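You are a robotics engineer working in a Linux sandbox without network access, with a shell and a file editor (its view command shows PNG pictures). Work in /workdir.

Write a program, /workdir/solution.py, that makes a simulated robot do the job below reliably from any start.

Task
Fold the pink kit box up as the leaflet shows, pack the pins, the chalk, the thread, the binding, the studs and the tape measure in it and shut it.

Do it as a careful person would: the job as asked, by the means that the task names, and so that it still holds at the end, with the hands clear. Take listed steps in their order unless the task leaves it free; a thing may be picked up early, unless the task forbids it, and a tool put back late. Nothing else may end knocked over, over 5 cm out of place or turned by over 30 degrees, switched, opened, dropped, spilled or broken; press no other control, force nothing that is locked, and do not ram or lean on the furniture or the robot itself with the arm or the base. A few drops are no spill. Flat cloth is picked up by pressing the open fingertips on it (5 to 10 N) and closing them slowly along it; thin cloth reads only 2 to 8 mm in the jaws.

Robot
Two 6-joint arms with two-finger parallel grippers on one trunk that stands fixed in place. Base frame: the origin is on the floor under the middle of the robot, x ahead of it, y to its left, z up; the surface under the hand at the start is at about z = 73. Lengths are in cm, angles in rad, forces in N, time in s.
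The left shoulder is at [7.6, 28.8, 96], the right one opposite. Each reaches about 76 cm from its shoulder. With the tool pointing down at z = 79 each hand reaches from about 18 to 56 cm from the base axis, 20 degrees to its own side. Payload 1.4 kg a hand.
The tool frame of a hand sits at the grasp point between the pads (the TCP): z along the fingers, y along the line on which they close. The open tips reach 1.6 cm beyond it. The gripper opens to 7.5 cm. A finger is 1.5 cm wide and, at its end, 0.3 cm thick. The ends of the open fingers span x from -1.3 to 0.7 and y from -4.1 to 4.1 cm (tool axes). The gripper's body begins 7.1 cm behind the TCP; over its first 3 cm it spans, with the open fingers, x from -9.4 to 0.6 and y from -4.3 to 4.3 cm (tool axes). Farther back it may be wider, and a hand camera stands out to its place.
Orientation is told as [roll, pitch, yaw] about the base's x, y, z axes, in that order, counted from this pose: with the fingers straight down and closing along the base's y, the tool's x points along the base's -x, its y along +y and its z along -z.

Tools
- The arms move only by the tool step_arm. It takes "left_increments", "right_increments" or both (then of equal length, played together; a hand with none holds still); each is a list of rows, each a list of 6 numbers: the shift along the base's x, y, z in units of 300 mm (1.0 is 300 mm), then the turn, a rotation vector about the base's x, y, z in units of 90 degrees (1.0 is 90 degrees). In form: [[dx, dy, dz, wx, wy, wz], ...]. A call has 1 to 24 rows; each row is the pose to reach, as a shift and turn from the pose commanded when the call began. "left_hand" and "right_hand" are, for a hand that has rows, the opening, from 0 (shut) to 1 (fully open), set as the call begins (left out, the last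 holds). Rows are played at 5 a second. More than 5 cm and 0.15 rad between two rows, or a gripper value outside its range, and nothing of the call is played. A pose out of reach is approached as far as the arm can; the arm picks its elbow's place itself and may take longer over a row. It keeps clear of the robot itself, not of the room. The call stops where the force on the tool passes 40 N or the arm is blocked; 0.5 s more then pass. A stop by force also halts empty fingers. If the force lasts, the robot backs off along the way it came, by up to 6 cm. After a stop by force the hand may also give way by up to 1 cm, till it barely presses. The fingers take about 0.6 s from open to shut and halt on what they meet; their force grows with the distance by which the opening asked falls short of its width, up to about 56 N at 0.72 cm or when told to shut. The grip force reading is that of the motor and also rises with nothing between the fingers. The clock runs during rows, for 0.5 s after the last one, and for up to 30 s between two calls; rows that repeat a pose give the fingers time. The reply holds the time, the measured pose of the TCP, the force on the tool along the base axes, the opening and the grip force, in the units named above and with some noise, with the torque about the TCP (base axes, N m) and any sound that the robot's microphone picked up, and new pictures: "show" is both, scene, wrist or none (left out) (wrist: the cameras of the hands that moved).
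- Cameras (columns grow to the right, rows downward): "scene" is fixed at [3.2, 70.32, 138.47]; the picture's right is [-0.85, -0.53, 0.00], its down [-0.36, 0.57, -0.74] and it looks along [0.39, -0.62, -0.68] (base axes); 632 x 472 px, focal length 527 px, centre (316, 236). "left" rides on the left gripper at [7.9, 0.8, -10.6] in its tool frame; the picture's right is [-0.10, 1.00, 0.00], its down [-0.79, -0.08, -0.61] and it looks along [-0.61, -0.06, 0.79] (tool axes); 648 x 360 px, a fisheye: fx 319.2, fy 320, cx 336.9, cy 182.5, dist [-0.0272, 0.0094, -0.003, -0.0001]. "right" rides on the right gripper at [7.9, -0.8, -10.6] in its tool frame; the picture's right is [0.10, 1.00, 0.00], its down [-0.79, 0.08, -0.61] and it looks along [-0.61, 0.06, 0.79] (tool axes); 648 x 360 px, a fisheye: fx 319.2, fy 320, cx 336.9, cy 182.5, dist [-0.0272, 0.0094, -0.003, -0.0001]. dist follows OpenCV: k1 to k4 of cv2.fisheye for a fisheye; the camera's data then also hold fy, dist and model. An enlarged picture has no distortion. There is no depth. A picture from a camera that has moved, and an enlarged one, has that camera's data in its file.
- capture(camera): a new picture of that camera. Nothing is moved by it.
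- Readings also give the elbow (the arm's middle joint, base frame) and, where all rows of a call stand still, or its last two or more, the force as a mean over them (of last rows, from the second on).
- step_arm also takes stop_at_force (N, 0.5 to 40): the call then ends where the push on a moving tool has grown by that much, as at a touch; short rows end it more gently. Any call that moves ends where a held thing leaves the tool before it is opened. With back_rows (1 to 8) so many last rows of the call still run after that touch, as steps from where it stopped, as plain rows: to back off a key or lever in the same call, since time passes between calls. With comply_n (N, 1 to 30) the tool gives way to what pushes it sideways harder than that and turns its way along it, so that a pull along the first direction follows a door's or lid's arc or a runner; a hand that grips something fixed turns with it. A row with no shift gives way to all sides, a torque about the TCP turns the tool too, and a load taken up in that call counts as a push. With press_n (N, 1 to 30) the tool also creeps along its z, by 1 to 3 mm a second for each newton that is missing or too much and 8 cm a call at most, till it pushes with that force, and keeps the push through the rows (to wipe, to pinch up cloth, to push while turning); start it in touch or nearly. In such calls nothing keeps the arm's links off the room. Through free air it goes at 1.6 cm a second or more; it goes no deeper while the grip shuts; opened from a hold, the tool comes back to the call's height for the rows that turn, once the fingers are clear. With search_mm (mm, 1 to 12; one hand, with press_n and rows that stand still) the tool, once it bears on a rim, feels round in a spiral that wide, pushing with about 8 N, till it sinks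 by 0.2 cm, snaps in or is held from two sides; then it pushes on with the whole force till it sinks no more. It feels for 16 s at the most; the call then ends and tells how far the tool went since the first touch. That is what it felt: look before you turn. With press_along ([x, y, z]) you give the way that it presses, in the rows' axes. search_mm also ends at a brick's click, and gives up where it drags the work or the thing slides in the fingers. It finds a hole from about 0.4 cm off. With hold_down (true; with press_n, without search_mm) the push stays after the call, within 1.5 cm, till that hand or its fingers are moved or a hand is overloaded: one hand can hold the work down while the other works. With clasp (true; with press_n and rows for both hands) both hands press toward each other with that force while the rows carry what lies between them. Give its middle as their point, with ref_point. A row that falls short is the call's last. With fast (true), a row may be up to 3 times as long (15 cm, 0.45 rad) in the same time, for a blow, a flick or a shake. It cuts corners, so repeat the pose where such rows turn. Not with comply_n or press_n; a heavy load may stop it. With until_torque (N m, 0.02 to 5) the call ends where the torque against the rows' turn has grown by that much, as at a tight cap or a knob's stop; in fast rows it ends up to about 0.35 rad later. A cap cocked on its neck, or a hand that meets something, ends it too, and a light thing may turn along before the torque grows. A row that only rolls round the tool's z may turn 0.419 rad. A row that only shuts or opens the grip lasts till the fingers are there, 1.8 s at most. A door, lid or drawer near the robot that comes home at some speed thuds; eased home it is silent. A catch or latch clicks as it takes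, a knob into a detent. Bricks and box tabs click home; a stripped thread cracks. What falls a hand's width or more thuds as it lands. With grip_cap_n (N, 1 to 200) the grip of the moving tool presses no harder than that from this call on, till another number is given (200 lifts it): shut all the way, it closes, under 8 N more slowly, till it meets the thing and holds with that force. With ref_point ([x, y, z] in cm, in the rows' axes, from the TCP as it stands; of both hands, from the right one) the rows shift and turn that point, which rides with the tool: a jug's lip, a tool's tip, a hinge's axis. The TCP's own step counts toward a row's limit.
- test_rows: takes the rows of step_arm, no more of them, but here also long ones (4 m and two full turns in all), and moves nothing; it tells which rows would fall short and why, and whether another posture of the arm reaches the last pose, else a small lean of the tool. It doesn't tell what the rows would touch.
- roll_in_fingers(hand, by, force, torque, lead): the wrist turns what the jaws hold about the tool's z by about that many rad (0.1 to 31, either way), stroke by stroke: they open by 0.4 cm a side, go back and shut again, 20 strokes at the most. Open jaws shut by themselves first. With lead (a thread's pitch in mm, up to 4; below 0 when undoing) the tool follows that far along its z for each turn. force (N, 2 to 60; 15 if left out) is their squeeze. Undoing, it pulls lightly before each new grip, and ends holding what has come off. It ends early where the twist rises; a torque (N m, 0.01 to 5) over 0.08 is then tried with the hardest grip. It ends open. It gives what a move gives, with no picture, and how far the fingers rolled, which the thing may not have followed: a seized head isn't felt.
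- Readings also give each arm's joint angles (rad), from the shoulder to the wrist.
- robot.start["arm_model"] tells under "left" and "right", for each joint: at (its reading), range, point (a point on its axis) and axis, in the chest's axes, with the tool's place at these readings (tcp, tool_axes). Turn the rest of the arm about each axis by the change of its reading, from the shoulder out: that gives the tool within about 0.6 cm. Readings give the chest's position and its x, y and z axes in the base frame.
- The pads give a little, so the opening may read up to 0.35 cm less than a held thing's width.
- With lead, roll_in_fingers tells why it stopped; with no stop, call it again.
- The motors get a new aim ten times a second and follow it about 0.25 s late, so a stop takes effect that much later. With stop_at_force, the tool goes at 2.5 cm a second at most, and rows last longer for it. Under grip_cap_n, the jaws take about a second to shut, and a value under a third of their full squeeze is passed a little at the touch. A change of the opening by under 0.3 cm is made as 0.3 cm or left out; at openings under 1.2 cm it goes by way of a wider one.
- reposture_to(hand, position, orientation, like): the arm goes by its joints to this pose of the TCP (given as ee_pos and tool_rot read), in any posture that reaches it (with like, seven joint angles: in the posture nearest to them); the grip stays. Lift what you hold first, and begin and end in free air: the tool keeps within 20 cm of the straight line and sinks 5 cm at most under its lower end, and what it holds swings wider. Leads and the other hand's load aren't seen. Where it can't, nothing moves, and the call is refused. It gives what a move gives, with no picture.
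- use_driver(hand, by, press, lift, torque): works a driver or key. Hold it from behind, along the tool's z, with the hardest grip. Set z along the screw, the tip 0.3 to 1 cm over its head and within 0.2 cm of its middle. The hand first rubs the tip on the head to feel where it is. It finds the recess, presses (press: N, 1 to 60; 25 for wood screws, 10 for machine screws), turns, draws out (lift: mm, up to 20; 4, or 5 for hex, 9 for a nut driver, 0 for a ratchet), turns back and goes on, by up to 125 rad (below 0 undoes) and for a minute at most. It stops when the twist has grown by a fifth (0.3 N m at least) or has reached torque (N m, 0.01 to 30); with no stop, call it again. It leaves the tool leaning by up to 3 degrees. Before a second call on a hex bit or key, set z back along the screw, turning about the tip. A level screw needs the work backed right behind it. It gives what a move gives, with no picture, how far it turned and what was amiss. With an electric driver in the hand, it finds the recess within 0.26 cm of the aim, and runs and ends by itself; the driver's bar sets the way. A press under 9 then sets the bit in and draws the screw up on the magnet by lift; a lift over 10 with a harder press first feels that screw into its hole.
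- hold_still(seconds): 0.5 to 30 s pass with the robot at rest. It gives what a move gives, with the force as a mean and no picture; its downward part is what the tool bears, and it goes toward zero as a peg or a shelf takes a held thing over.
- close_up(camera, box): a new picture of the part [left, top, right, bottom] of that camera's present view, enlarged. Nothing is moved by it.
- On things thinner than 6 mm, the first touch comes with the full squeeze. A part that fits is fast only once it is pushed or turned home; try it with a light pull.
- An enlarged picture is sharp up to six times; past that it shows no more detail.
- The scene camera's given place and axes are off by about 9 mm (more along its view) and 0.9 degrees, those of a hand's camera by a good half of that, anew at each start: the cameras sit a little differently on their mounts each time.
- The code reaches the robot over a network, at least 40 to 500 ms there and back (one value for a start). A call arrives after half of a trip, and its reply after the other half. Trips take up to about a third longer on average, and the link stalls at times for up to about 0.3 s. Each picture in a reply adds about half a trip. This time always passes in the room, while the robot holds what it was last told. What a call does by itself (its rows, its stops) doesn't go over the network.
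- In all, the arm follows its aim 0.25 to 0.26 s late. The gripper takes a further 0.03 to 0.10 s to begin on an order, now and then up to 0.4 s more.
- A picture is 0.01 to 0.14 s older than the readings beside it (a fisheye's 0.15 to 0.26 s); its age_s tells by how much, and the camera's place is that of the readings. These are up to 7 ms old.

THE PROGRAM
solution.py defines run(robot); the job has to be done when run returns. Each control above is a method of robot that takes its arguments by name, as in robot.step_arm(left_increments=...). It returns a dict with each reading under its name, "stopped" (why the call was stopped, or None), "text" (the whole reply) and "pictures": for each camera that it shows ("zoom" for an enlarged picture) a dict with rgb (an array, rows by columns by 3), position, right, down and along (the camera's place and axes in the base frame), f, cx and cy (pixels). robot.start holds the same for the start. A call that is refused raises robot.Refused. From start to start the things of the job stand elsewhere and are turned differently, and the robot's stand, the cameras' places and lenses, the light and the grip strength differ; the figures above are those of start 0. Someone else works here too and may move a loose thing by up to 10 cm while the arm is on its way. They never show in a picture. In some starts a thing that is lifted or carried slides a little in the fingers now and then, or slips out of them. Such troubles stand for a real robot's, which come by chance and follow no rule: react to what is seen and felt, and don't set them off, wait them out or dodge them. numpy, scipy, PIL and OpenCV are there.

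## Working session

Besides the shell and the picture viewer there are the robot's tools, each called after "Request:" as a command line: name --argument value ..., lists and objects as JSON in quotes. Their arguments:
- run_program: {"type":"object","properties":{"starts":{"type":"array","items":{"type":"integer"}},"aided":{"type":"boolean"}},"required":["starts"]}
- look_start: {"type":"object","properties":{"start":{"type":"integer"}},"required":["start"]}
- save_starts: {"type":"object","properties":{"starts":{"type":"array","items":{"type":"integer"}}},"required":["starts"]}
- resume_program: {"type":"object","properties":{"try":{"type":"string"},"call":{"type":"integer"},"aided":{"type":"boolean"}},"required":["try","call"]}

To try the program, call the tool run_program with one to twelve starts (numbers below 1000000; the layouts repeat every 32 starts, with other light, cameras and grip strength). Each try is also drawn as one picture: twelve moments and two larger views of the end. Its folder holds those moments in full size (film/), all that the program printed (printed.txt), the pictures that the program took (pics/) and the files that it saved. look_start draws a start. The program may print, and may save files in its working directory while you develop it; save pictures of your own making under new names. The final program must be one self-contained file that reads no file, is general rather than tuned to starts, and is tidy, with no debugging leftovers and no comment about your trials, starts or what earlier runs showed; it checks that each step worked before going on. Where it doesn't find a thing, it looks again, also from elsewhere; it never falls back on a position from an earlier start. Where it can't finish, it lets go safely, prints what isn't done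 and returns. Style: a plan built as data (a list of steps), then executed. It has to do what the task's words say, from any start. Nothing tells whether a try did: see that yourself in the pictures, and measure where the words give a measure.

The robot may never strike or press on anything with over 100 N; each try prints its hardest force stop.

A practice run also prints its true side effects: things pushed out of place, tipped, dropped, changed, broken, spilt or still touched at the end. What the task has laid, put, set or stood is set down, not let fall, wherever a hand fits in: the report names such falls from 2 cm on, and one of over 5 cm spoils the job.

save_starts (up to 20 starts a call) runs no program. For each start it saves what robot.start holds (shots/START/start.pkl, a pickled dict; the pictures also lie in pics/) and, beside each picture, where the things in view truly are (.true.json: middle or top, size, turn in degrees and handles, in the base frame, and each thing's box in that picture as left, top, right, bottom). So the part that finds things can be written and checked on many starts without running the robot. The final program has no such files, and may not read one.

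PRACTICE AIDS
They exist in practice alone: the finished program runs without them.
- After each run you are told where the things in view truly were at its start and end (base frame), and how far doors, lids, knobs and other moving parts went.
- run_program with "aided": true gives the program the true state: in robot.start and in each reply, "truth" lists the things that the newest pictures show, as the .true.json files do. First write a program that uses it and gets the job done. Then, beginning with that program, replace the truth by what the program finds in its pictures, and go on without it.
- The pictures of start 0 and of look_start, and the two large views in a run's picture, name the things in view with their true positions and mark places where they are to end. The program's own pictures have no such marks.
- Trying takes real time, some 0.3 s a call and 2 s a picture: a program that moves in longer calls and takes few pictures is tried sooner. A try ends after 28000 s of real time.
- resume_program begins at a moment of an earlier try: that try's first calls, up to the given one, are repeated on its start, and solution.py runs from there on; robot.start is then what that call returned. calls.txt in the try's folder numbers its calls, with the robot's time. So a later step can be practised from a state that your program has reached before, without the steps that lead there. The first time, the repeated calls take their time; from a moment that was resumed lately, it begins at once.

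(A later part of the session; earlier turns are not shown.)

```bash
cd /workdir; cat src/c_eye.py src/d_belief.py src/e_room.py
```

```text
# ---------------------------------------------------------------- pictures

@dataclass(frozen=True)
class View:
    """A picture. Its camera's pose has right, down and along as axes."""
    camera: str
    rgb: np.ndarray
    at: np.ndarray
    focal: np.ndarray
    centre: np.ndarray
    fisheye: np.ndarray

    @classmethod
    def of(cls, camera, picture):
        axes = np.stack([picture[key] for key in ('right', 'down', 'along')], -1)
        return cls(camera, picture['rgb'], pose(picture['position'], Rotation.from_matrix(axes).as_matrix()),
                   np.array([picture['f'], picture.get('fy', picture['f'])]), np.array([picture['cx'], picture['cy']]),
                   np.array(picture['dist'] if picture.get('model') == 'fisheye' else []))

    @property
    def origin(self):
        return self.at[:3, 3]

    def project(self, points):
        local = (points - self.origin) @ self.at[:3, :3]
        if len(self.fisheye):
            radius = norm(local[..., :2]) + 1e-9
            angle = np.arctan2(radius, local[..., 2])
            scale = np.where(angle < 1.02, angle * np.polyval([*self.fisheye[::-1], 1], angle ** 2), 10) / radius
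        else:
            scale = 1 / np.maximum(local[..., 2], 1e-3)
        return self.centre + self.focal * local[..., :2] * scale[..., None]

    def shows(self, pixels):
        return ((pixels > 3) & (pixels < np.array(self.rgb.shape[1::-1]) - 4)).all(-1)

    def slopes(self, points, normals):
        """How fast the points' pixels move along the normals when the points move."""
        moved = self.project(points[:, None] + 0.01 * np.eye(3)) - self.project(points)[:, None]
        return dot(moved, normals[:, None]) / 0.01

    def normals(self, points, along, toward):
        """The pixels of points on edges, and the edges' normals in the picture, on the side of toward."""
        pixels = self.project(points)
        normals = unit(self.project(points + 0.05 * along) - pixels)[:, ::-1] * (1, -1)
        return pixels, normals * np.sign(dot(self.project(points + 0.05 * toward) - pixels, normals))[:, None]

    def cover(self, middles, radii):
        """A mask of the pixels that these balls cover."""
        mask = np.zeros(self.rgb.shape[:2], np.uint8)
        for pixel, middle, radius in zip(self.project(middles), middles, radii):
            if abs(pixel).max() < 3000:
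                size = self.focal[0] * radius / max(norm(middle - self.origin), radius)
                cv2.circle(mask, tuple(int(v) for v in pixel), int(size), 1, -1)
        return mask > 0


def sample(image, pixels):
    return ndimage.map_coordinates(image, [pixels[..., 1], pixels[..., 0]], order=1, cval=np.nan)


def log_colour(rgb):
    """Per pixel: log(red / green), log(blue / green) and the log of the brightest channel."""
    logs = np.log(cv2.GaussianBlur(rgb.astype(np.float32), (0, 0), 0.7) + 6)
    return logs[..., 0] - logs[..., 1], logs[..., 2] - logs[..., 1], logs.max(-1)


def pinkness(rgb):
    """1 on the card's printed faces, 0 on other things, and NaN on the dark gripper and board."""
    red, blue, bright = log_colour(rgb)
    card = (red > 0.26) & (red < 0.7) & (abs(blue) < 0.14) & (bright > 4.6)
    red0, blue0 = (min(np.median(red[card]), 0.45), np.median(blue[card])) if card.sum() > 800 else (0.38, -0.01)
    red, blue = red - red0, blue - blue0
    pink = np.clip(np.minimum.reduce([1 + red / 0.28, 1 + blue / 0.32, (0.85 - red) / 0.3, (0.5 - blue) / 0.3]), 0, 1)
    dark = ndimage.binary_opening((bright < 4.65) & (pink < 0.5) & (blue > -0.2), np.ones((9, 9)))
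    return np.where(ndimage.binary_dilation(dark, np.ones((7, 7))), np.nan, pink).astype(np.float32)


def find_falls(image, pixels, normals, reach):
    """Along each normal, within its reach: where the image falls, whether it does, and whether that is in view."""
    steps = np.arange(-np.ceil(reach.max(initial=1)) - 2, np.ceil(reach.max(initial=1)) + 2.1, 0.5)
    lines = pixels[:, None] + normals[:, None] * steps[:, None]
    values = np.mean([sample(image, lines + k * normals[:, None, ::-1] * (1, -1)) for k in (-2, 0, 2)], 0)
    windows = np.lib.stride_tricks.sliding_window_view(values, 9, 1)
    falls = windows[..., :3].mean(-1) - windows[..., -3:].mean(-1)
    in_view = np.isfinite(falls[:, falls.shape[1] // 2])
    away = abs(steps[4:-4]) / reach[:, None]
    falls = np.where(away <= 1, np.nan_to_num(falls), 0)
    rows, best = np.arange(len(pixels)), (falls * (1 - 0.4 * away ** 2)).argmax(1)
    window = np.nan_to_num(windows[rows, best])
    high, low = window[:, :2].mean(1, keepdims=True), window[:, -2:].mean(1, keepdims=True)
    offsets = steps[best] - 0.25 + 0.5 * np.clip((window - low) / (high - low + 1e-6), 0, 1).sum(1)
    return offsets, falls[rows, best] > 0.4, in_view


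def card_edges(view, frames):
    """The rim points at which pink should meet something else: which, where, their pixels and normals."""
    chosen = np.flatnonzero(view.shows(view.project(rim_points(frames))))
    points = rim_points(frames, chosen)
    along = dot(frames[RIM_PANEL[chosen], :3, :3], RIMS[chosen, None, 4:])
    rays = unit(points - view.origin)
    across = np.cross(rays, along)
    beside = rays + np.array([0.4, 2, -0.4, -2])[:, None, None] * unit(across) / view.focal[0]
    pink = hits_pink(frames, view.origin, beside.reshape(-1, 3)).reshape(4, -1)
    keep = (pink[0] == pink[1]) & (pink[2] == pink[3]) & (pink[0] != pink[2]) & (norm(across) > 0.25)
    outward = unit(across) * np.where(pink[0], -1, 1)[:, None]
    return (chosen[keep], points[keep], *view.normals(points[keep], along[keep], outward[keep]))


# ---------------------------------------------------------------- the estimate

def finger_outline():
    """Points, directions and outward sides along the open fingers' edges, as the hand's camera sees them."""
    outer = np.array([(0.6, 0.27, 1.6), (0.6, 0.5, 0.6), (0.6, 0.6, -0.7), (0.6, 1.28, -2.4), (0.6, 2.17, -4.4)])
    inner = np.array([(-0.64, 0.07, 1.6), (-1.34, 0.02, 0.55), (-2.3, 0.06, -0.5), (-3.35, 0.15, -1.65), (-4.6, 0.25, -2.9)])
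    rows = [np.array([a + (b - a) * t + Y * JAWS / 2, unit(b - a), Y * side]) * (1, s, 1)
            for s in (1, -1) for line, side in ((outer, 1), (inner, -1))
            for a, b in zip(line, line[1:]) for t in (0.2, 0.5, 0.8)]
    return np.moveaxis(rows, 1, 0)


def state_layout():
    """Where each unknown lies in the state, and how uncertain it is at first."""
    spreads = {'scene': [0.8] * 3 + [0.015] * 3, 'box': [0.0] * (3 + len(CREASES))}
    for hand in HANDS:
        offsets, sags, base = [0.035] * 6, [0.001, 0.002, 0.005, 0.005], [0.4] * 3 + [0.012] * 2
        spreads[hand] = offsets + sags + base + [0.006] * 3 + [0.003] * 6
        spreads[hand, 'mount'] = [0.5] * 3 + [0.008] * 3
    ends = np.cumsum([len(s) for s in spreads.values()])
    return {key: np.arange(end - len(s), end) for (key, s), end in zip(spreads.items(), ends)}, np.concatenate(list(spreads.values()))


SLOT, FIRST_SPREAD = state_layout()
FIRST_GUESS = np.zeros(len(FIRST_SPREAD))
FIRST_GUESS[[SLOT[hand][6:10] for hand in HANDS]] = 0.001, 0.001, 0.011, 0.011
FINGER_OUTLINE = finger_outline()


def arm_errors(hand, T, about):
    """The twist (rows) about a point that each unknown of an arm (columns) gives to its tool.

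    The unknowns: joint offsets, sag under the arm's weight, the base's shift and tilt, link lengths, joint play.
    """
    tool, points, axes = chain(hand, joints(hand, T))
    turns = np.concatenate([np.cross(axes, about - points), axes], -1)
    links = np.diff(points[1:5], axis=0)
    masses = np.r_[points[1:4] + links / 2, points[4] + np.outer((2, 8), tool[:3, 2])]
    loads = np.triu(dot(axes[1:5, None], np.cross(masses - points[1:5, None], -UP))) @ LINK_MASS * 0.0981
    tilts = np.c_[np.cross([X, Y], about - points[0]), [X, Y]]
    return np.r_[turns, turns[1:5] * loads[:, None], np.eye(3, 6), tilts, links @ np.eye(3, 6), turns].T


@dataclass
class Belief:
    """A Kalman filter over the errors of both arms and all cameras, the box's place and its creases' angles."""
    x: np.ndarray = field(default_factory=FIRST_GUESS.copy)
    P: np.ndarray = field(default_factory=lambda: np.diag(FIRST_SPREAD ** 2))

    def copy(self):
        return Belief(self.x.copy(), self.P.copy())

    @property
    def spot(self):
        return self.x[SLOT['box'][:3]]

    @property
    def angles(self):
        return self.x[SLOT['box'][3:]]

    def angle(self, crease):
        return self.angles[CREASES.index(crease)]

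    def frames(self):
        return lying(self.spot) @ fold(self.angles)

    def reset(self, slots, values, spreads):
        self.x[slots] = values
        self.P[slots], self.P[:, slots] = 0, 0
        self.P[slots, slots] = np.square(spreads)

    def expect(self, crease, angle, spread=6):
        self.reset(SLOT['box'][[3 + CREASES.index(crease)]], angle, spread)

    def expect_spot(self, spot, shift=1.0, turn=3.0):
        self.reset(SLOT['box'][:3], spot, (shift, shift, turn))

    def loosen(self, shift, turn, bend):
        slots = SLOT['box']
        self.P[slots, slots] += np.square([shift, shift, turn] + [bend] * len(CREASES))

    def arm_moved(self, hand, travel):
        """The play in the joints changes as they travel."""
        slots, kept = SLOT[hand][-6:], np.exp(-travel / 0.6)
        self.x[slots] *= kept
        self.P[slots] *= kept
        self.P[:, slots] *= kept
        self.P[slots, slots] += (1 - kept ** 2) * FIRST_SPREAD[slots] ** 2

    def true_tool(self, hand, read):
        return twisted(read, arm_errors(hand, read, read[:3, 3]) @ self.x[SLOT[hand]])

    def read_tool(self, hand, true):
        """What the arm reads when its tool truly is at this pose."""
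        read = true
        for _ in range(2):
            read = twisted(true, -arm_errors(hand, read, read[:3, 3]) @ self.x[SLOT[hand]])
        return read

    def camera_errors(self, view, tool):
        """The twist of a camera about its own place, as a linear map of the state."""
        errors = np.zeros((6, len(self.x)))
        if view.camera == 'scene':
            errors[:, SLOT['scene']] = np.eye(6)
        else:
            errors[:, SLOT[view.camera]] = arm_errors(view.camera, tool, view.origin)
            errors[:, SLOT[view.camera, 'mount']] = np.kron(np.eye(2), tool[:3, :3])
        return errors

    def true_view(self, view, tool):
        return replace(view, at=twisted(view.at, self.camera_errors(view, tool) @ self.x))

    def absorb(self, image, predict, mapping, noise, widest=40):
        """Fit the state to edges in an image, from coarse to fine; return how many agree, and of how many in view.

        predict() gives the edges' pixels, normals and slopes by the quantities that mapping draws from the state.
        """
        start, gain = self.x.copy(), self.P @ mapping.T
        prior = mapping @ gain
        for shrink in (1, 0.6, 0.35, 0.2, 0.1, 0, 0):
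            pixels, normals, slopes, blur = predict()
            reach = np.maximum(3, shrink * np.minimum(3.5 * np.sqrt(dot(slopes @ prior, slopes)), widest))
            offsets, found, in_view = find_falls(image, pixels, normals, reach)
            wanted, misses, scale = offsets + slopes @ (mapping @ (self.x - start)), offsets, np.hypot(blur, reach / 3)
            for _ in range(4):
                weights = found / (1 + (misses / scale) ** 2) / (noise * scale) ** 2
                information = slopes.T * weights @ slopes
                blend = np.linalg.inv(np.eye(len(prior)) + information @ prior)
                pull = blend @ (slopes.T * weights @ wanted)
                misses = wanted - slopes @ (prior @ pull)
            self.x = start + gain @ pull
        self.P = self.P - gain @ blend @ information @ gain.T
        self.P = (self.P + self.P.T) / 2
        return int((found & in_view & (abs(misses) < 1.5 * scale)).sum()), int(in_view.sum())

    def see_fingers(self, view, tool):
        """Learn from the open fingers how a hand's camera sits on its mount."""
        slots, seat = SLOT[view.camera, 'mount'], np.linalg.inv(tool) @ view.at
        points = FINGER_OUTLINE[0]

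        def predict():
            mounted = replace(view, at=twisted(seat, self.x[slots]))
            pixels, normals = mounted.normals(*FINGER_OUTLINE)
            slopes = mounted.slopes(points, normals)
            return pixels, normals, -np.c_[slopes, np.cross(points - mounted.origin, slopes)], 0

        darkness = np.clip((135 - cv2.GaussianBlur(view.rgb.max(-1).astype(np.float32), (0, 0), 0.7)) / 65, 0, 1)
        return self.absorb(darkness, predict, np.eye(len(self.x))[slots], 0.6)

    def see_box(self, view, tool, image):
        """Learn from the card's edges where the box is, how it is folded, and where the camera truly is."""
        errors = self.camera_errors(view, tool)
        hinges = np.array([(*BLANK[name].hinge, 0) for name in CREASES])
        axes = np.cross([(*BLANK[name].outward, 0) for name in CREASES], UP)

        def predict():
            true, frames = replace(view, at=twisted(view.at, errors @ self.x)), self.frames()
            chosen, points, pixels, normals = card_edges(true, frames)
            slopes = true.slopes(points, normals)
            pivots = dot(frames[:, :3, :3], np.r_[[0 * UP], hinges][:, None]) + frames[:, :3, 3]
            turns = dot(frames[:, :3, :3], np.r_[[UP], axes][:, None])
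            swings = np.radians(dot(np.cross(turns, points[:, None] - pivots), slopes[:, None]))
            swings[:, 1:] *= RIDES[RIM_PANEL[chosen]]
            by_camera = -np.c_[slopes, np.cross(points - true.origin, slopes)]
            return pixels, normals, np.c_[by_camera, slopes[:, :2], swings], 0.04 * norm(slopes)

        return self.absorb(image, predict, np.r_[errors, np.eye(len(self.x))[SLOT['box']]], 2.0)


# ---------------------------------------------------------------- the table and what is on it

@dataclass(frozen=True)
class Thing:
    """Something to pack: its size, its colour as log_colour gives it, and its place in the box."""
    size: tuple
    round: bool
    colour: tuple
    slot: tuple


THINGS = {
    'pins': Thing((5.4, 3.6, 1.8), False, (-0.35, 0.53), (-6.3, -3.0)),
    'chalk': Thing((5.0, 4.0, 1.7), False, (0.28, -1.25), (6.1, 3.4)),
    'thread': Thing((5.6, 3.8, 1.9), False, (-0.5, -0.53), (6.2, -3.0)),
    'binding': Thing((5.4, 3.4, 1.8), False, (0.48, 0.55), (-6.4, 3.4)),
    'studs': Thing((4.5, 4.5, 1.8), True, (-0.65, -0.02), (0.0, -3.0)),
    'tape measure': Thing((4.8, 4.8, 1.8), True, (1.15, -0.12), (-0.3, 3.4))}
GREY = np.array([0.08, -0.06])
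BOARD = 0.9

CELL, CORNER = 0.5, np.array([-10.0, -70.0])
PLANE = np.stack(np.meshgrid(CORNER[0] + CELL * np.arange(220), CORNER[1] + CELL * np.arange(320), TABLE, indexing='ij'), -1)[:, :, 0]


def painted(polygons):
    """A map of the table's cells that lie in any of these convex polygons."""
    mask = np.zeros(PLANE.shape[:2], np.uint8)
    for polygon in polygons:
        cells = ((np.asarray(polygon)[:, :2] - CORNER) / CELL)[:, ::-1]
        cv2.fillConvexPoly(mask, cv2.convexHull(np.round(16 * cells).astype(np.int32)), 1, shift=4)
    return mask > 0


def signed_distance(mask):
    return CELL * (ndimage.distance_transform_edt(~mask) - ndimage.distance_transform_edt(mask))


def grown(mask, by):
    """The mask widened by so many cm, or narrowed if that is negative."""
    return signed_distance(mask) <= by if mask.any() else mask


def lookup(chart, points):
    cells = np.moveaxis((points[..., :2] - CORNER) / CELL, -1, 0)
    return ndimage.map_coordinates(chart, cells, order=1, mode='nearest')


def outlines(frames):
    return [carried(T, [(*corner, 0) for corner in BLANK[name].outline]) for T, name in zip(frames, PANELS)]


def likely_spots(view, image, angles, near, count=4):
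    """The spots at which the box, folded like this, best matches the pink in a picture."""
    evidence = np.nan_to_num(sample(image, view.project(PLANE)) - 0.5).astype(np.float32)
    middle = np.array(PLANE.shape[:2]) // 2
    matches = []
    for yaw in range(-180, 180, 4):
        shapes = [view.origin + (p - view.origin) * (view.origin[2] - TABLE) / (view.origin[2] - p[:, 2:])
                  for p in outlines(lying((*near, yaw)) @ fold(angles))]
        shadow = painted([p[:, :2] - near + PLANE[tuple(middle)][:2] for p in shapes]).astype(np.uint8)
        kernel = (shadow - 0.5 * (cv2.dilate(shadow, np.ones((9, 9))) - shadow)).astype(np.float32)
        scores = cv2.filter2D(evidence, -1, kernel, borderType=cv2.BORDER_CONSTANT)
        matches.append((scores.max(), *PLANE[np.unravel_index(scores.argmax(), scores.shape)][:2], yaw))
    spots = []
    for _, *spot in sorted(matches, reverse=True):
        if all(abs(wrap(spot[2] - other[2])) > 20 for other in spots):
            spots.append(np.array(spot))
    return spots[:count]


def thing_corners(thing, spot, foot):
    rim = polar(np.arange(0, 360, 15)) if thing.round else np.array([(1, 1), (1, -1), (-1, -1), (-1, 1)])
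    return carried(lying(spot), [(*xy, foot + z) for xy in rim * thing.size[:2] / 2 for z in (0, thing.size[2])])


def find_thing(view, thing, foot_at):
    """Fit a thing to each patch of its colour; a list of (miss in cm, spot, height of its foot)."""
    colours = np.stack(log_colour(view.rgb)[:2], -1) - GREY
    hue = thing.colour - GREY
    mask = (colours @ hue > 0.62 * hue @ hue) & (abs(colours @ (unit(hue)[::-1] * (1, -1))) < 0.17)
    mask = ndimage.binary_opening(mask, np.ones((2, 2)))
    labels, count = ndimage.label(ndimage.binary_dilation(mask, iterations=3))
    ways, grid, fits = polar(np.arange(0, 360, 10)), PLANE[::2, ::2].reshape(-1, 3) + 2 * UP, []
    grid_pixels = view.project(grid)
    for label in 1 + np.argsort(-np.bincount(labels[mask], minlength=count + 1)[1:])[:3]:
        pixels = np.argwhere(mask & (labels == label))[:, ::-1]
        if len(pixels) < 25 or not view.shows(pixels).all():
            continue
        extents = (pixels @ ways.T).max(0) + 0.7
        place = grid[norm(grid_pixels - (pixels.min(0) + pixels.max(0)) / 2).argmin()]
        foot, scale = foot_at(place), norm(place - view.origin) / view.focal[0]

        def misses(spot):
            return scale * ((view.project(thing_corners(thing, spot, foot)) @ ways.T).max(0) - extents)

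        fit = min((least_squares(misses, (*place[:2], yaw), loss='cauchy', f_scale=0.15, x_scale=(1, 1, 20), max_nfev=20)
                   for yaw in ((0,) if thing.round else (0, 45, 90, 135))), key=lambda fit: fit.cost)
        fits.append((abs(fit.fun).mean(), fit.x, foot))
    return sorted(fits, key=lambda fit: fit[0])


class Room:
    """Maps of the table top, of the board on it, and of everything taller."""

    def __init__(self, sights, frames, places):
        card = painted(outlines(frames))
        wood, other = np.zeros((2, *card.shape), bool)
        for view, hidden in sights:
            bare, cluttered = self.read(view, hidden, card, wood)
            wood, other = wood | bare, other | cluttered
        tray = painted([places])
        self.board = grown(grown(~wood & ~grown(card, 0.5) & grown(tray, 8), -2), 2) | grown(tray, 3)
        table = painted([PLANE[wood | self.board | painted(outlines(frames)[:1])]])
        before = np.logical_or.accumulate(table[::-1])[::-1] & ~np.logical_or.accumulate(grown(table, -3))
        tall = grown(grown((other | ~table) & ~wood & ~card & ~before & ~grown(self.board, 1), -1.5), 1.5)
        self.to_edge = -signed_distance(table)
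        self.to_board = signed_distance(self.board)
        self.to_tall = signed_distance(tall)

    @staticmethod
    def read(view, hidden, card, known):
        """The cells that one picture shows to be bare table top, and those it shows to be something else."""
        pixels = view.project(PLANE)
        red, blue, bright = (sample(np.where(hidden, np.nan, layer), pixels) for layer in log_colour(view.rgb))
        seen = (unit(view.origin - PLANE)[..., 2] > 0.4) & (bright > 4.6)
        around = (grown(card, 6) | known) & ~grown(card, 1)
        wooden = seen & around & (red > 0.1) & (red < 0.4) & (blue < -0.18)
        if wooden.sum() < 100:
            return np.zeros_like(card), np.zeros_like(card)
        alike = (abs(red - np.median(red[wooden])) < 0.07) & (abs(blue - np.median(blue[wooden])) < 0.085)
        labels, count = ndimage.label(grown(seen & alike & (np.hypot(*np.gradient(bright)) < 0.12), -1.5))
        areas, beside, old = (np.bincount(labels[mask], minlength=count + 1) for mask in (labels > 0, around, known))
        table = (areas > 0) & ((areas > 2000) & (beside > 50) | (old > areas / 2))
        return grown(table[labels], 2), (bright > 4.6) & ~alike

    def gap(self, middles, radii):
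        """The gap between balls and the surroundings, counting the board as high as what is on it."""
        over_board = np.maximum(lookup(self.to_board, middles), middles[..., 2] - TABLE - 2.8)
        return (np.minimum(lookup(self.to_tall, middles), over_board) - radii).min(-1)
```

```bash
cd /workdir; cat src/f_rig.py src/g_site.py
```

```text
# ---------------------------------------------------------------- moving and looking

@dataclass(frozen=True)
class Aim:
    """A pose for a tool, and the force with which it is to press there, at a point given in its own frame."""
    pose: np.ndarray
    force: np.ndarray = field(default_factory=lambda: 0 * UP)
    point: np.ndarray = field(default_factory=lambda: TIP * UP)

    def within(self, T):
        return Aim(T @ self.pose, T[..., :3, :3] @ self.force, self.point)

    def shifted(self, by):
        return Aim(pose(self.pose[..., :3, 3] + by, self.pose[..., :3, :3]))

    def backed(self, by):
        return self.shifted(-by * self.pose[..., :3, 2])

    def command(self, hand):
        q = joints(hand, self.pose)
        if not self.force.any():
            return q
        return leaned(hand, q, dot(self.pose[..., :3, :3], self.point[..., None, :]) + self.pose[..., :3, 3], self.force)


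def read_pose(reply, hand):
    return pose(reply[hand + '_ee_pos'], Rotation.from_euler('xyz', reply[hand + '_tool_rot']).as_matrix() @ FINGERS_DOWN)


class Arm:
    """What one arm was last told, all in terms of its own readings."""

    def __init__(self, hand, reply):
        self.hand = hand
        self.drag, self.trim = np.zeros((2, 6))
        self.restart(reply)

    def restart(self, reply):
        self.command = read_pose(reply, self.hand)
        self.aim = Aim(self.command)

    def rows(self, aims, pace, rest):
        """The aims on the way through these, and the poses to command for them, ahead of the joints' friction."""
        path = []
        for start, end in zip([self.aim] + aims, aims):
            step = twist_to(start.pose, end.pose)
            far = np.array([step, twist_to(*(chain(self.hand, aim.command(self.hand))[0] for aim in (start, end)))])
            count = int(np.ceil(max(norm(far[:, :3]).max() / pace, norm(far[:, 3:]).max() / 0.115, 1)))
            path += [Aim(twisted(start.pose, t * step), start.force + t * (end.force - start.force),
                         end.point if end.force.any() else start.point) for t in np.arange(1, count + 1) / count]
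        path += path[-1:] * rest
        commands = []
        for aim, change in zip(path, np.diff([joints(self.hand, aim.pose) for aim in [self.aim] + path], axis=0)):
            self.drag = np.clip(self.drag + change / 0.003, -1, 1)
            q = aim.command(self.hand) + FRICTION * self.drag + self.trim
            commands.append(chain(self.hand, np.clip(q, LIMITS[0] + 0.005, LIMITS[1] - 0.005))[0])
        return path, np.array(commands)


class Rig:
    """The robot together with what is believed about it and the box."""

    def __init__(self, robot):
        self.robot, self.reply = robot, robot.start
        self.arms = {hand: Arm(hand, robot.start) for hand in HANDS}
        self.belief = Belief()
        self.room = None
        self.clicks = 0

    @property
    def frame(self):
        return lying(self.belief.spot)

    def tool(self, hand):
        return self.belief.true_tool(hand, read_pose(self.reply, hand))

    def width(self, hand):
        return self.reply[hand + '_grip_width']

    def call(self, name, **arguments):
        try:
            reply = getattr(self.robot, name)(**arguments)
        except self.robot.Refused as refusal:
            raise Trouble(f'refused: {refusal}')
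        if 'left_ee_pos' in reply:
            for hand in HANDS:
                travel = joints(hand, read_pose(reply, hand)) - joints(hand, read_pose(self.reply, hand))
                self.belief.arm_moved(hand, abs(travel).sum())
            self.reply = reply
        self.clicks += len(re.findall('click', reply['text']))
        return reply

    def wait(self, seconds):
        self.call('hold_still', seconds=seconds)

    def move(self, hand, aims, pace=3.6, width=None, cap=None, rest=1, free=False):
        """Take a tool through aims in the base frame, at so many cm a row. A free move ends without touching."""
        arm = self.arms[hand]
        aims = [replace(aim, pose=self.belief.read_tool(hand, aim.pose)) for aim in aims] or [arm.aim]
        options = {} if width is None else {hand + '_hand': float(np.clip(width / JAWS, 0, 1))}
        options.update({} if cap is None else {'grip_cap_n': cap})
        for _ in range(3):
            aims = self.play(arm, *arm.rows(aims, pace, rest), options)
            if not aims:
                break
        if free:
            arm.trim += 0.5 * np.clip(joints(hand, arm.aim.pose) - joints(hand, read_pose(self.reply, hand)), -0.03, 0.03)

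    def play(self, arm, path, commands, options):
        """Send the rows. Card that shifts in the jaws may stop a call; then return the aims that are left."""
        for first in range(0, len(path), 24):
            rows = twist_to(arm.command, commands[first:first + 24]) / ([30] * 3 + [np.pi / 2] * 3)
            reply = self.call('step_arm', **{arm.hand + '_increments': rows.tolist()}, **options)
            if not reply['stopped'] and 'short' not in reply['text']:
                arm.aim, arm.command = path[first:first + 24][-1], commands[first:first + 24][-1]
                continue
            other = self.arms[OTHER[arm.hand]]
            holding = other.aim
            arm.restart(reply)
            if reply['stopped']:
                other.restart(reply)
            if 'held thing' not in (reply['stopped'] or ''):
                raise Trouble(reply['stopped'] or 'the arm fell short')
            self.play(other, *other.rows([holding], 1.5, 1), {})
            return path[first + int(re.search(r'row (\d+)', reply['stopped']).group(1)) - 1:]
        return []

    def follow(self, hand, aims, **options):
        """As move, with aims in the box's frame."""
        self.move(hand, [aim.within(self.frame) for aim in aims], **options)

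    def grip(self, hand, width, cap=None, rest=2):
        self.move(hand, [], width=width, cap=cap, rest=rest)

    def clearances(self, hand, T):
        """For poses of a tool: its gaps to the trunk, the other arm, the table, the box and the surroundings."""
        at = balls(hand, T)
        gaps = [trunk_gap(hand, T) - 0.5, arms_gap(hand, T, self.tool(OTHER[hand])) - 4, (at[..., 2] - BALLS[:, 3]).min(-1) - TABLE]
        if self.room:
            gaps += [(card_gap(self.belief.frames(), at) - BALLS[:, 3]).min(-1), self.room.gap(at, BALLS[:, 3])]
        return np.array(gaps)

    def fly(self, hand, goal, width=None, floor=0):
        """Take a tool to a pose through free air, by way of higher postures where the direct one is too tight."""
        start, end = joints(hand, self.tool(hand)), joints(hand, goal)

        def raised(q, reach, height):
            ahead = np.array([np.cos(q[0]), -SIGN[hand] * np.sin(q[0]), 0])
            place = SHOULDER[hand] * (1, 1, 0) + reach * ahead + height * UP
            return np.r_[joints(hand, pose(place, axes_of(-UP, -ahead)))[:5], q[5]]

        def lifted(T, height):
            return joints(hand, Aim(T).shifted(height * UP).pose)

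        highs = (30, 86), (30, 93), (24, 93), (24, 102)
        detours = [[]] + [[lifted(self.tool(hand), a), lifted(goal, b)] for a, b in ((4, 4), (9, 9))]
        detours += [[raised((start + end) / 2, *high)] for high in highs]
        detours += [[lifted(self.tool(hand), 3), raised(start, *high), raised(end, *high), lifted(goal, 3)] for high in highs]
        best = None
        for detour in detours:
            stops = [start, *detour, end]
            q = np.concatenate([np.linspace(a, b, int(abs(b - a).max() / 0.07) + 2)[1:] for a, b in zip(stops, stops[1:])])
            path = chain(hand, np.r_[[start], q])[0]
            gaps = self.clearances(hand, path)
            gaps[2] -= floor
            spare = min((gaps.min(1) - np.minimum(gaps[:, [0, -1]].min(1) - 0.3, 2)).min(), 30 * joint_room(q[:-1]).min(initial=1))
            if best is None or spare > best[0]:
                best = spare, path[1:]
            if spare >= 0:
                break
        if best[0] < -1:
            raise Trouble(f'no free way for the {hand} arm')
        self.move(hand, [Aim(T) for T in best[1]], width=width, rest=2)

    def park(self, hand):
        rest = chain(hand, np.array([0.0, -0.2, 1.75, 0.85, np.pi / 2, 0]))[0]
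        if norm(twist_to(self.tool(hand), rest)[:3]) > 5:
            self.fly(hand, rest)

    def picture(self, camera):
        """A new picture, the pose read for the tool that carries its camera, and the pixels that the arms hide."""
        view = View.of(camera, self.call('capture', camera=camera)['pictures'][camera])
        tool = None if camera == 'scene' else read_pose(self.reply, camera)
        true = self.belief.true_view(view, tool)
        hidden = np.any([true.cover(arm_balls(hand, self.tool(hand)), ARM_RADII) for hand in HANDS if hand != camera], 0)
        return view, tool, hidden

    def best_fit(self, guesses, shots):
        """Keep the guess that fits the pictures best, and return the share of the card's edges that agree."""
        images = [np.where(hidden, np.nan, pinkness(view.rgb)) for view, _, hidden in shots]
        counts = np.array([np.sum([guess.see_box(view, tool, image) for (view, tool, _), image in zip(shots, images)], 0)
                           for guess in guesses])
        best = np.argmax(2 * counts[:, 0] - counts[:, 1] + 4 * (np.arange(len(guesses)) == 0))
        self.belief = guesses[best]
        return counts[best, 0] / max(counts[best, 1], 40)

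    def search(self, shots):
        """Find the box anywhere in these pictures."""
        guesses = [self.belief.copy()] if self.belief.spot.any() else []
        for view, tool, hidden in shots:
            true, image = self.belief.true_view(view, tool), np.where(hidden, np.nan, pinkness(view.rgb))
            for spot in likely_spots(true, image, self.belief.angles, self.belief.spot[:2] if guesses else np.array([40.0, 0])):
                guesses.append(self.belief.copy())
                guesses[-1].expect_spot(spot)
        return self.best_fit(guesses, shots)

    def look(self, *cameras, doubts=()):
        """Measure the box, also trying out other angles (doubts) for some creases. Return how far it had shifted."""
        self.belief.loosen(0.15, 0.4, 0.5)
        before, shots = self.belief.copy(), [self.picture(camera) for camera in cameras]
        guesses = [before.copy() for _ in range(len(doubts) + 1)]
        for guess, doubt in zip(guesses[1:], doubts):
            for crease, angle in doubt.items():
                guess.expect(crease, angle, 8)
        if self.best_fit(guesses, shots) < 0.65:
            self.belief = before.copy()
            self.belief.loosen(0.5, 1.5, 3)
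            if self.search(([] if 'scene' in cameras else [self.picture('scene')]) + shots) < 0.5:
                self.belief = before
                raise Trouble('the box is not to be made out')
        return norm(self.belief.spot[:2] - before.spot[:2]) + 0.25 * abs(wrap(self.belief.spot[2] - before.spot[2]))


# ---------------------------------------------------------------- where to work

EASY, FIT = 2.5, 0.7


@dataclass(frozen=True)
class Section:
    """An upright plane across a crease, in the box's frame: u runs outward from the origin, v up from the table.

    The jaws close within this plane, the camera is on one side of it, and the tool may be pitched out of it.
    """
    origin: tuple
    outward: tuple
    side: int = 1
    pitch: float = 0

    @classmethod
    def across(cls, crease, side, pitch=0, along=0.0):
        """At a crease of the flat blank, shifted along it toward the camera's side."""
        panel = BLANK[crease]
        return cls(tuple(panel.hinge + along * side * np.array(panel.outward)[::-1] * (-1, 1)), panel.outward, side, pitch)

    def vector(self, uv):
        return np.array((*self.outward, 0.0)) * uv[0] + UP * uv[1]

    def tip(self, uv, tilt, off=0.0, force=(0, 0), bearing=None):
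        """The wrist tilted outward, and at uv the point between the fingertips, or that off cm farther out.

        The force acts there too, unless bearing says how far out it does.
        """
        axes = axes_of(self.vector(-polar(90 - tilt)), self.side * np.cross(UP, self.vector((1, 0)))) @ rot(Y, self.pitch)
        place = (*self.origin, 0) + self.vector(uv - off * polar(-tilt)) - TIP * axes[:, 2]
        outer = axes[:, 1] @ self.vector(polar(-tilt))
        return Aim(pose(place, axes), self.vector(force), np.array([0, outer * (off if bearing is None else bearing), TIP]))

    def grip(self, angle, radius, press=0):
        """Holding by its faces a flap that stands at this angle, and pressing its crease onto the table."""
        aim = self.tip((0, CARD / 2) + radius * polar(angle), 90 - angle, force=(0, -press))
        return replace(aim, point=((*self.origin, 0) - aim.pose[:3, 3]) @ aim.pose[:3, :3])


@dataclass(frozen=True)
class Grasp:
    """Taking a flap of this length, at rest at this angle, by its faces."""
    section: Section
    length: float
    rest: float
    depth: float = 2.2

    @property
    def tilt(self):
        return float(np.clip(62 - self.rest, 0, 40))

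    @property
    def overlap(self):
        lowest = 0.45 + 0.75 * abs(np.sin(np.radians(self.section.pitch)))
        return min(self.depth, (self.length * polar(self.rest)[1] - lowest) / polar(self.tilt)[0])

    @property
    def radius(self):
        return self.length - self.overlap - 0.3 * min(1, abs(90 - self.tilt - self.rest) / 28)

    def scoop(self, out, width):
        """The outer finger reaching under the flap's edge, so far out from it."""
        tip = self.length * polar(self.rest) - self.overlap * polar(90 - self.tilt) + (0.15 + out, 0)
        return self.section.tip(tip, self.tilt, width / 2)

    def at(self, angle, press=0):
        return self.section.grip(angle, self.radius, press)

    def above(self):
        return self.scoop(1.1, 3.3).backed(6)

    def aims(self):
        return [self.above(), self.scoop(1.1, 3.3), self.at(90 - self.tilt, 4), self.at(90, 4), self.at(90).backed(6)]

    def take(self, rig):
        """From above, close the jaws on the flap."""
        rig.follow('left', [self.scoop(1.1, 3.3).backed(3)], pace=1.5, free=True)
        rig.follow('left', [self.scoop(1.1, 3.3), self.scoop(0.1, 3.3)], pace=0.7)
        rig.follow('left', [self.scoop(0.1, 1.5)], width=1.5, cap=40)
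        rig.follow('left', [self.at(90 - self.tilt)], pace=0.6, width=0, rest=3)
        if not 0.05 < rig.width('left') < 0.7:
            raise Trouble('the flap is not between the jaws')

    def let_go(self, rig, rest):
        """With the flap upright, open as far as it springs back, and rise."""
        rig.follow('left', [self.at(90)], width=max(3, 2 * self.length * abs(polar(rest)[0]) + 1.2), rest=3)
        rig.follow('left', [self.at(90).backed(6)], pace=2, rest=2)


PITCHES = 0, 10, -10, 20, -20, 30, -30


class Site(Rig):
    """The rig, with the means to judge where the box should lie and to bring it there."""

    def ease(self, hand, aim):
        """How comfortably an arm takes up each of a stack of aims; below 0 it cannot."""
        offsets = self.belief.x[SLOT[hand][:6]]
        ease = 10 * joint_room(joints(hand, aim.pose) - offsets)
        near = ease > 0
        aim = replace(aim, pose=aim.pose[near], force=aim.force[near])
        limits = [ease[near], trunk_gap(hand, aim.pose) - 0.8, self.room.gap(balls(hand, aim.pose), BALLS[:, 3]) + 1]
        if aim.force.any():
            q = aim.command(hand) - offsets
            limits += [10 * joint_room(q) + 0.7, trunk_gap(hand, chain(hand, q)[0]) + 0.2]
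        ease[near] = np.min(limits, 0)
        return ease

    def rate(self, hand, aims, frames, bar=0):
        """The least ease of these aims, for the box lying at each of the frames; exact only where above the bar."""
        rating = np.full(len(frames), EASY)
        for aim in aims:
            alive = rating > bar
            if alive.any():
                rating[alive] = np.minimum(rating[alive], self.ease(hand, aim.within(frames[alive])))
        return rating

    def leeway(self, frames):
        """For the box at each of the frames: its gap to the surroundings, or its want of support."""
        rim = rim_points(fold(self.belief.angles))
        hull = cv2.convexHull(rim[:, :2].astype(np.float32))[:, 0]
        points = carried(frames, np.r_[rim[::40], np.c_[hull, 0 * hull[:, 0]]])
        gap = np.minimum(lookup(np.minimum(self.room.to_board, self.room.to_tall), points), norm(points[..., :2]) - 14).min(-1)
        floor = carried(frames, [(0, 0, 0), *[(*corner, 0) for corner in BLANK['floor'].outline]])
        support = lookup(self.room.to_edge, floor) - (6, -4, -4, -4, -4)
        return np.minimum(gap, support.min(-1))

    def fits(self, aims, angles, width, skip=()):
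        """The gap between the gripper's body at these aims and the box, folded like this."""
        skin = gripper_skin(width)
        points = carried(np.array([aim.pose for aim in aims]), skin[:, :3])
        return (np.minimum(card_gap(fold(angles), points, skip), points[..., 2]) - skin[:, 3]).min((-1, -2))

    def approach(self, hand, aim, width, needs=()):
        """Fly to an aim over the box and look from there; follow the box if it has moved."""
        for _ in range(3):
            if self.rate(hand, [aim, *needs], self.frame[None])[0] < 0:
                raise Trouble('the box is out of reach')
            self.fly(hand, aim.within(self.frame).pose, width, floor=3)
            if self.look(hand) < 2:
                return
        raise Trouble('the box does not lie still')

    def handles(self):
        """The ways to take hold of the box by a side that stands up."""
        for side, facing, pitch in product(('left side', 'right side'), (1, -1), PITCHES):
            grasp = Grasp(Section.across(side, facing, pitch, 1), WALL, self.belief.angle(side))
            if grasp.rest > 16 and self.fits([grasp.at(90)], self.belief.angles, 0.3, [side]) > 0.6:
                yield side, grasp

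    def drags(self):
        """The ways to press both fingertips on the floor of the flat blank."""
        return [Section((0, y), tuple(polar(turn))).tip((0, CARD), 0, force=(0, -9))
                for y in (-4, 4) for turn in (0, 90, 180, 270)]

    def bring(self, steps):
        """Move the box toward a spot that suits the first of these steps and as many of the next as may be."""
        here = self.belief.spot
        axes = [here[0] + np.arange(-40, 41, 2), here[1] + np.arange(-60, 61, 2), here[2] + np.arange(-180, 180, 6)]
        spots = np.stack(np.meshgrid(*axes, indexing='ij'), -1)
        inside = (spots[..., 0] > 20) & (norm(spots[..., :2] - SHOULDER['left'][:2]) < 66)
        leeway = np.full(inside.shape, -np.inf)
        leeway[inside] = self.leeway(lying(spots[inside]))
        offset = norm((spots - here) * (1, 1, 0.4))
        free = leeway > np.minimum(1.0, leeway[offset < 0.1].min() - 0.8 + 0.15 * offset)
        index = np.where(free, np.cumsum(free).reshape(free.shape) - 1, -1)
        spots, leeway, frames, count = spots[free], leeway[free], lying(spots[free]), free.sum()

        handles = list(self.handles())
        layers = ([([grasp.at(90)], grasp.aims(), abs(grasp.section.pitch) / 40) for _, grasp in handles]
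                  or [([drag], [drag.shifted(8 * UP)], 0) for drag in self.drags()])
        moves = [m for m in product((-1, 0, 1), repeat=3) if m > (0, 0, 0) and (handles or not m[2])]
        padded = np.pad(np.pad(index, ((1, 1), (1, 1), (0, 0)), constant_values=-1), ((0, 0), (0, 0), (1, 1)), 'wrap')
        pairs = [np.c_[np.arange(count), np.roll(padded, np.negative(m), (0, 1, 2))[1:-1, 1:-1, 1:-1][free],
                       np.full(count, round(10 * norm(np.array(m) * (2, 2, 1.5))))] for m in moves]
        a, b, length = np.concatenate([p[p[:, 1] >= 0] for p in pairs]).T
        links = []
        for k, (holding, taking, cost) in enumerate(layers, 1):
            ease = self.rate('left', holding, frames)
            strain = 1 + cost + 3 * np.maximum(0, 2.5 - leeway) + np.maximum(0, 1.5 - ease)
            ok = (ease[a] > 0.4) & (ease[b] > 0.4)
            links.append((a[ok] + k * count, b[ok] + k * count, length[ok] / 20 * (strain[a[ok]] + strain[b[ok]])))
            take = np.flatnonzero(ease > 0.4)
            take = take[self.rate('left', taking if handles and grasp_is_low(handles[k - 1]) else taking, frames[take]) > 0.4]
            links.append((take, take + k * count, np.full(len(take), 40.0)))
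        a, b, length = map(np.concatenate, zip(*links))
        graph = sparse.coo_matrix((length, (a, b)), ((len(layers) + 1) * count,) * 2).tocsr()
        cost, came = dijkstra(graph, False, index[offset < 0.1][0], return_predecessors=True)
```

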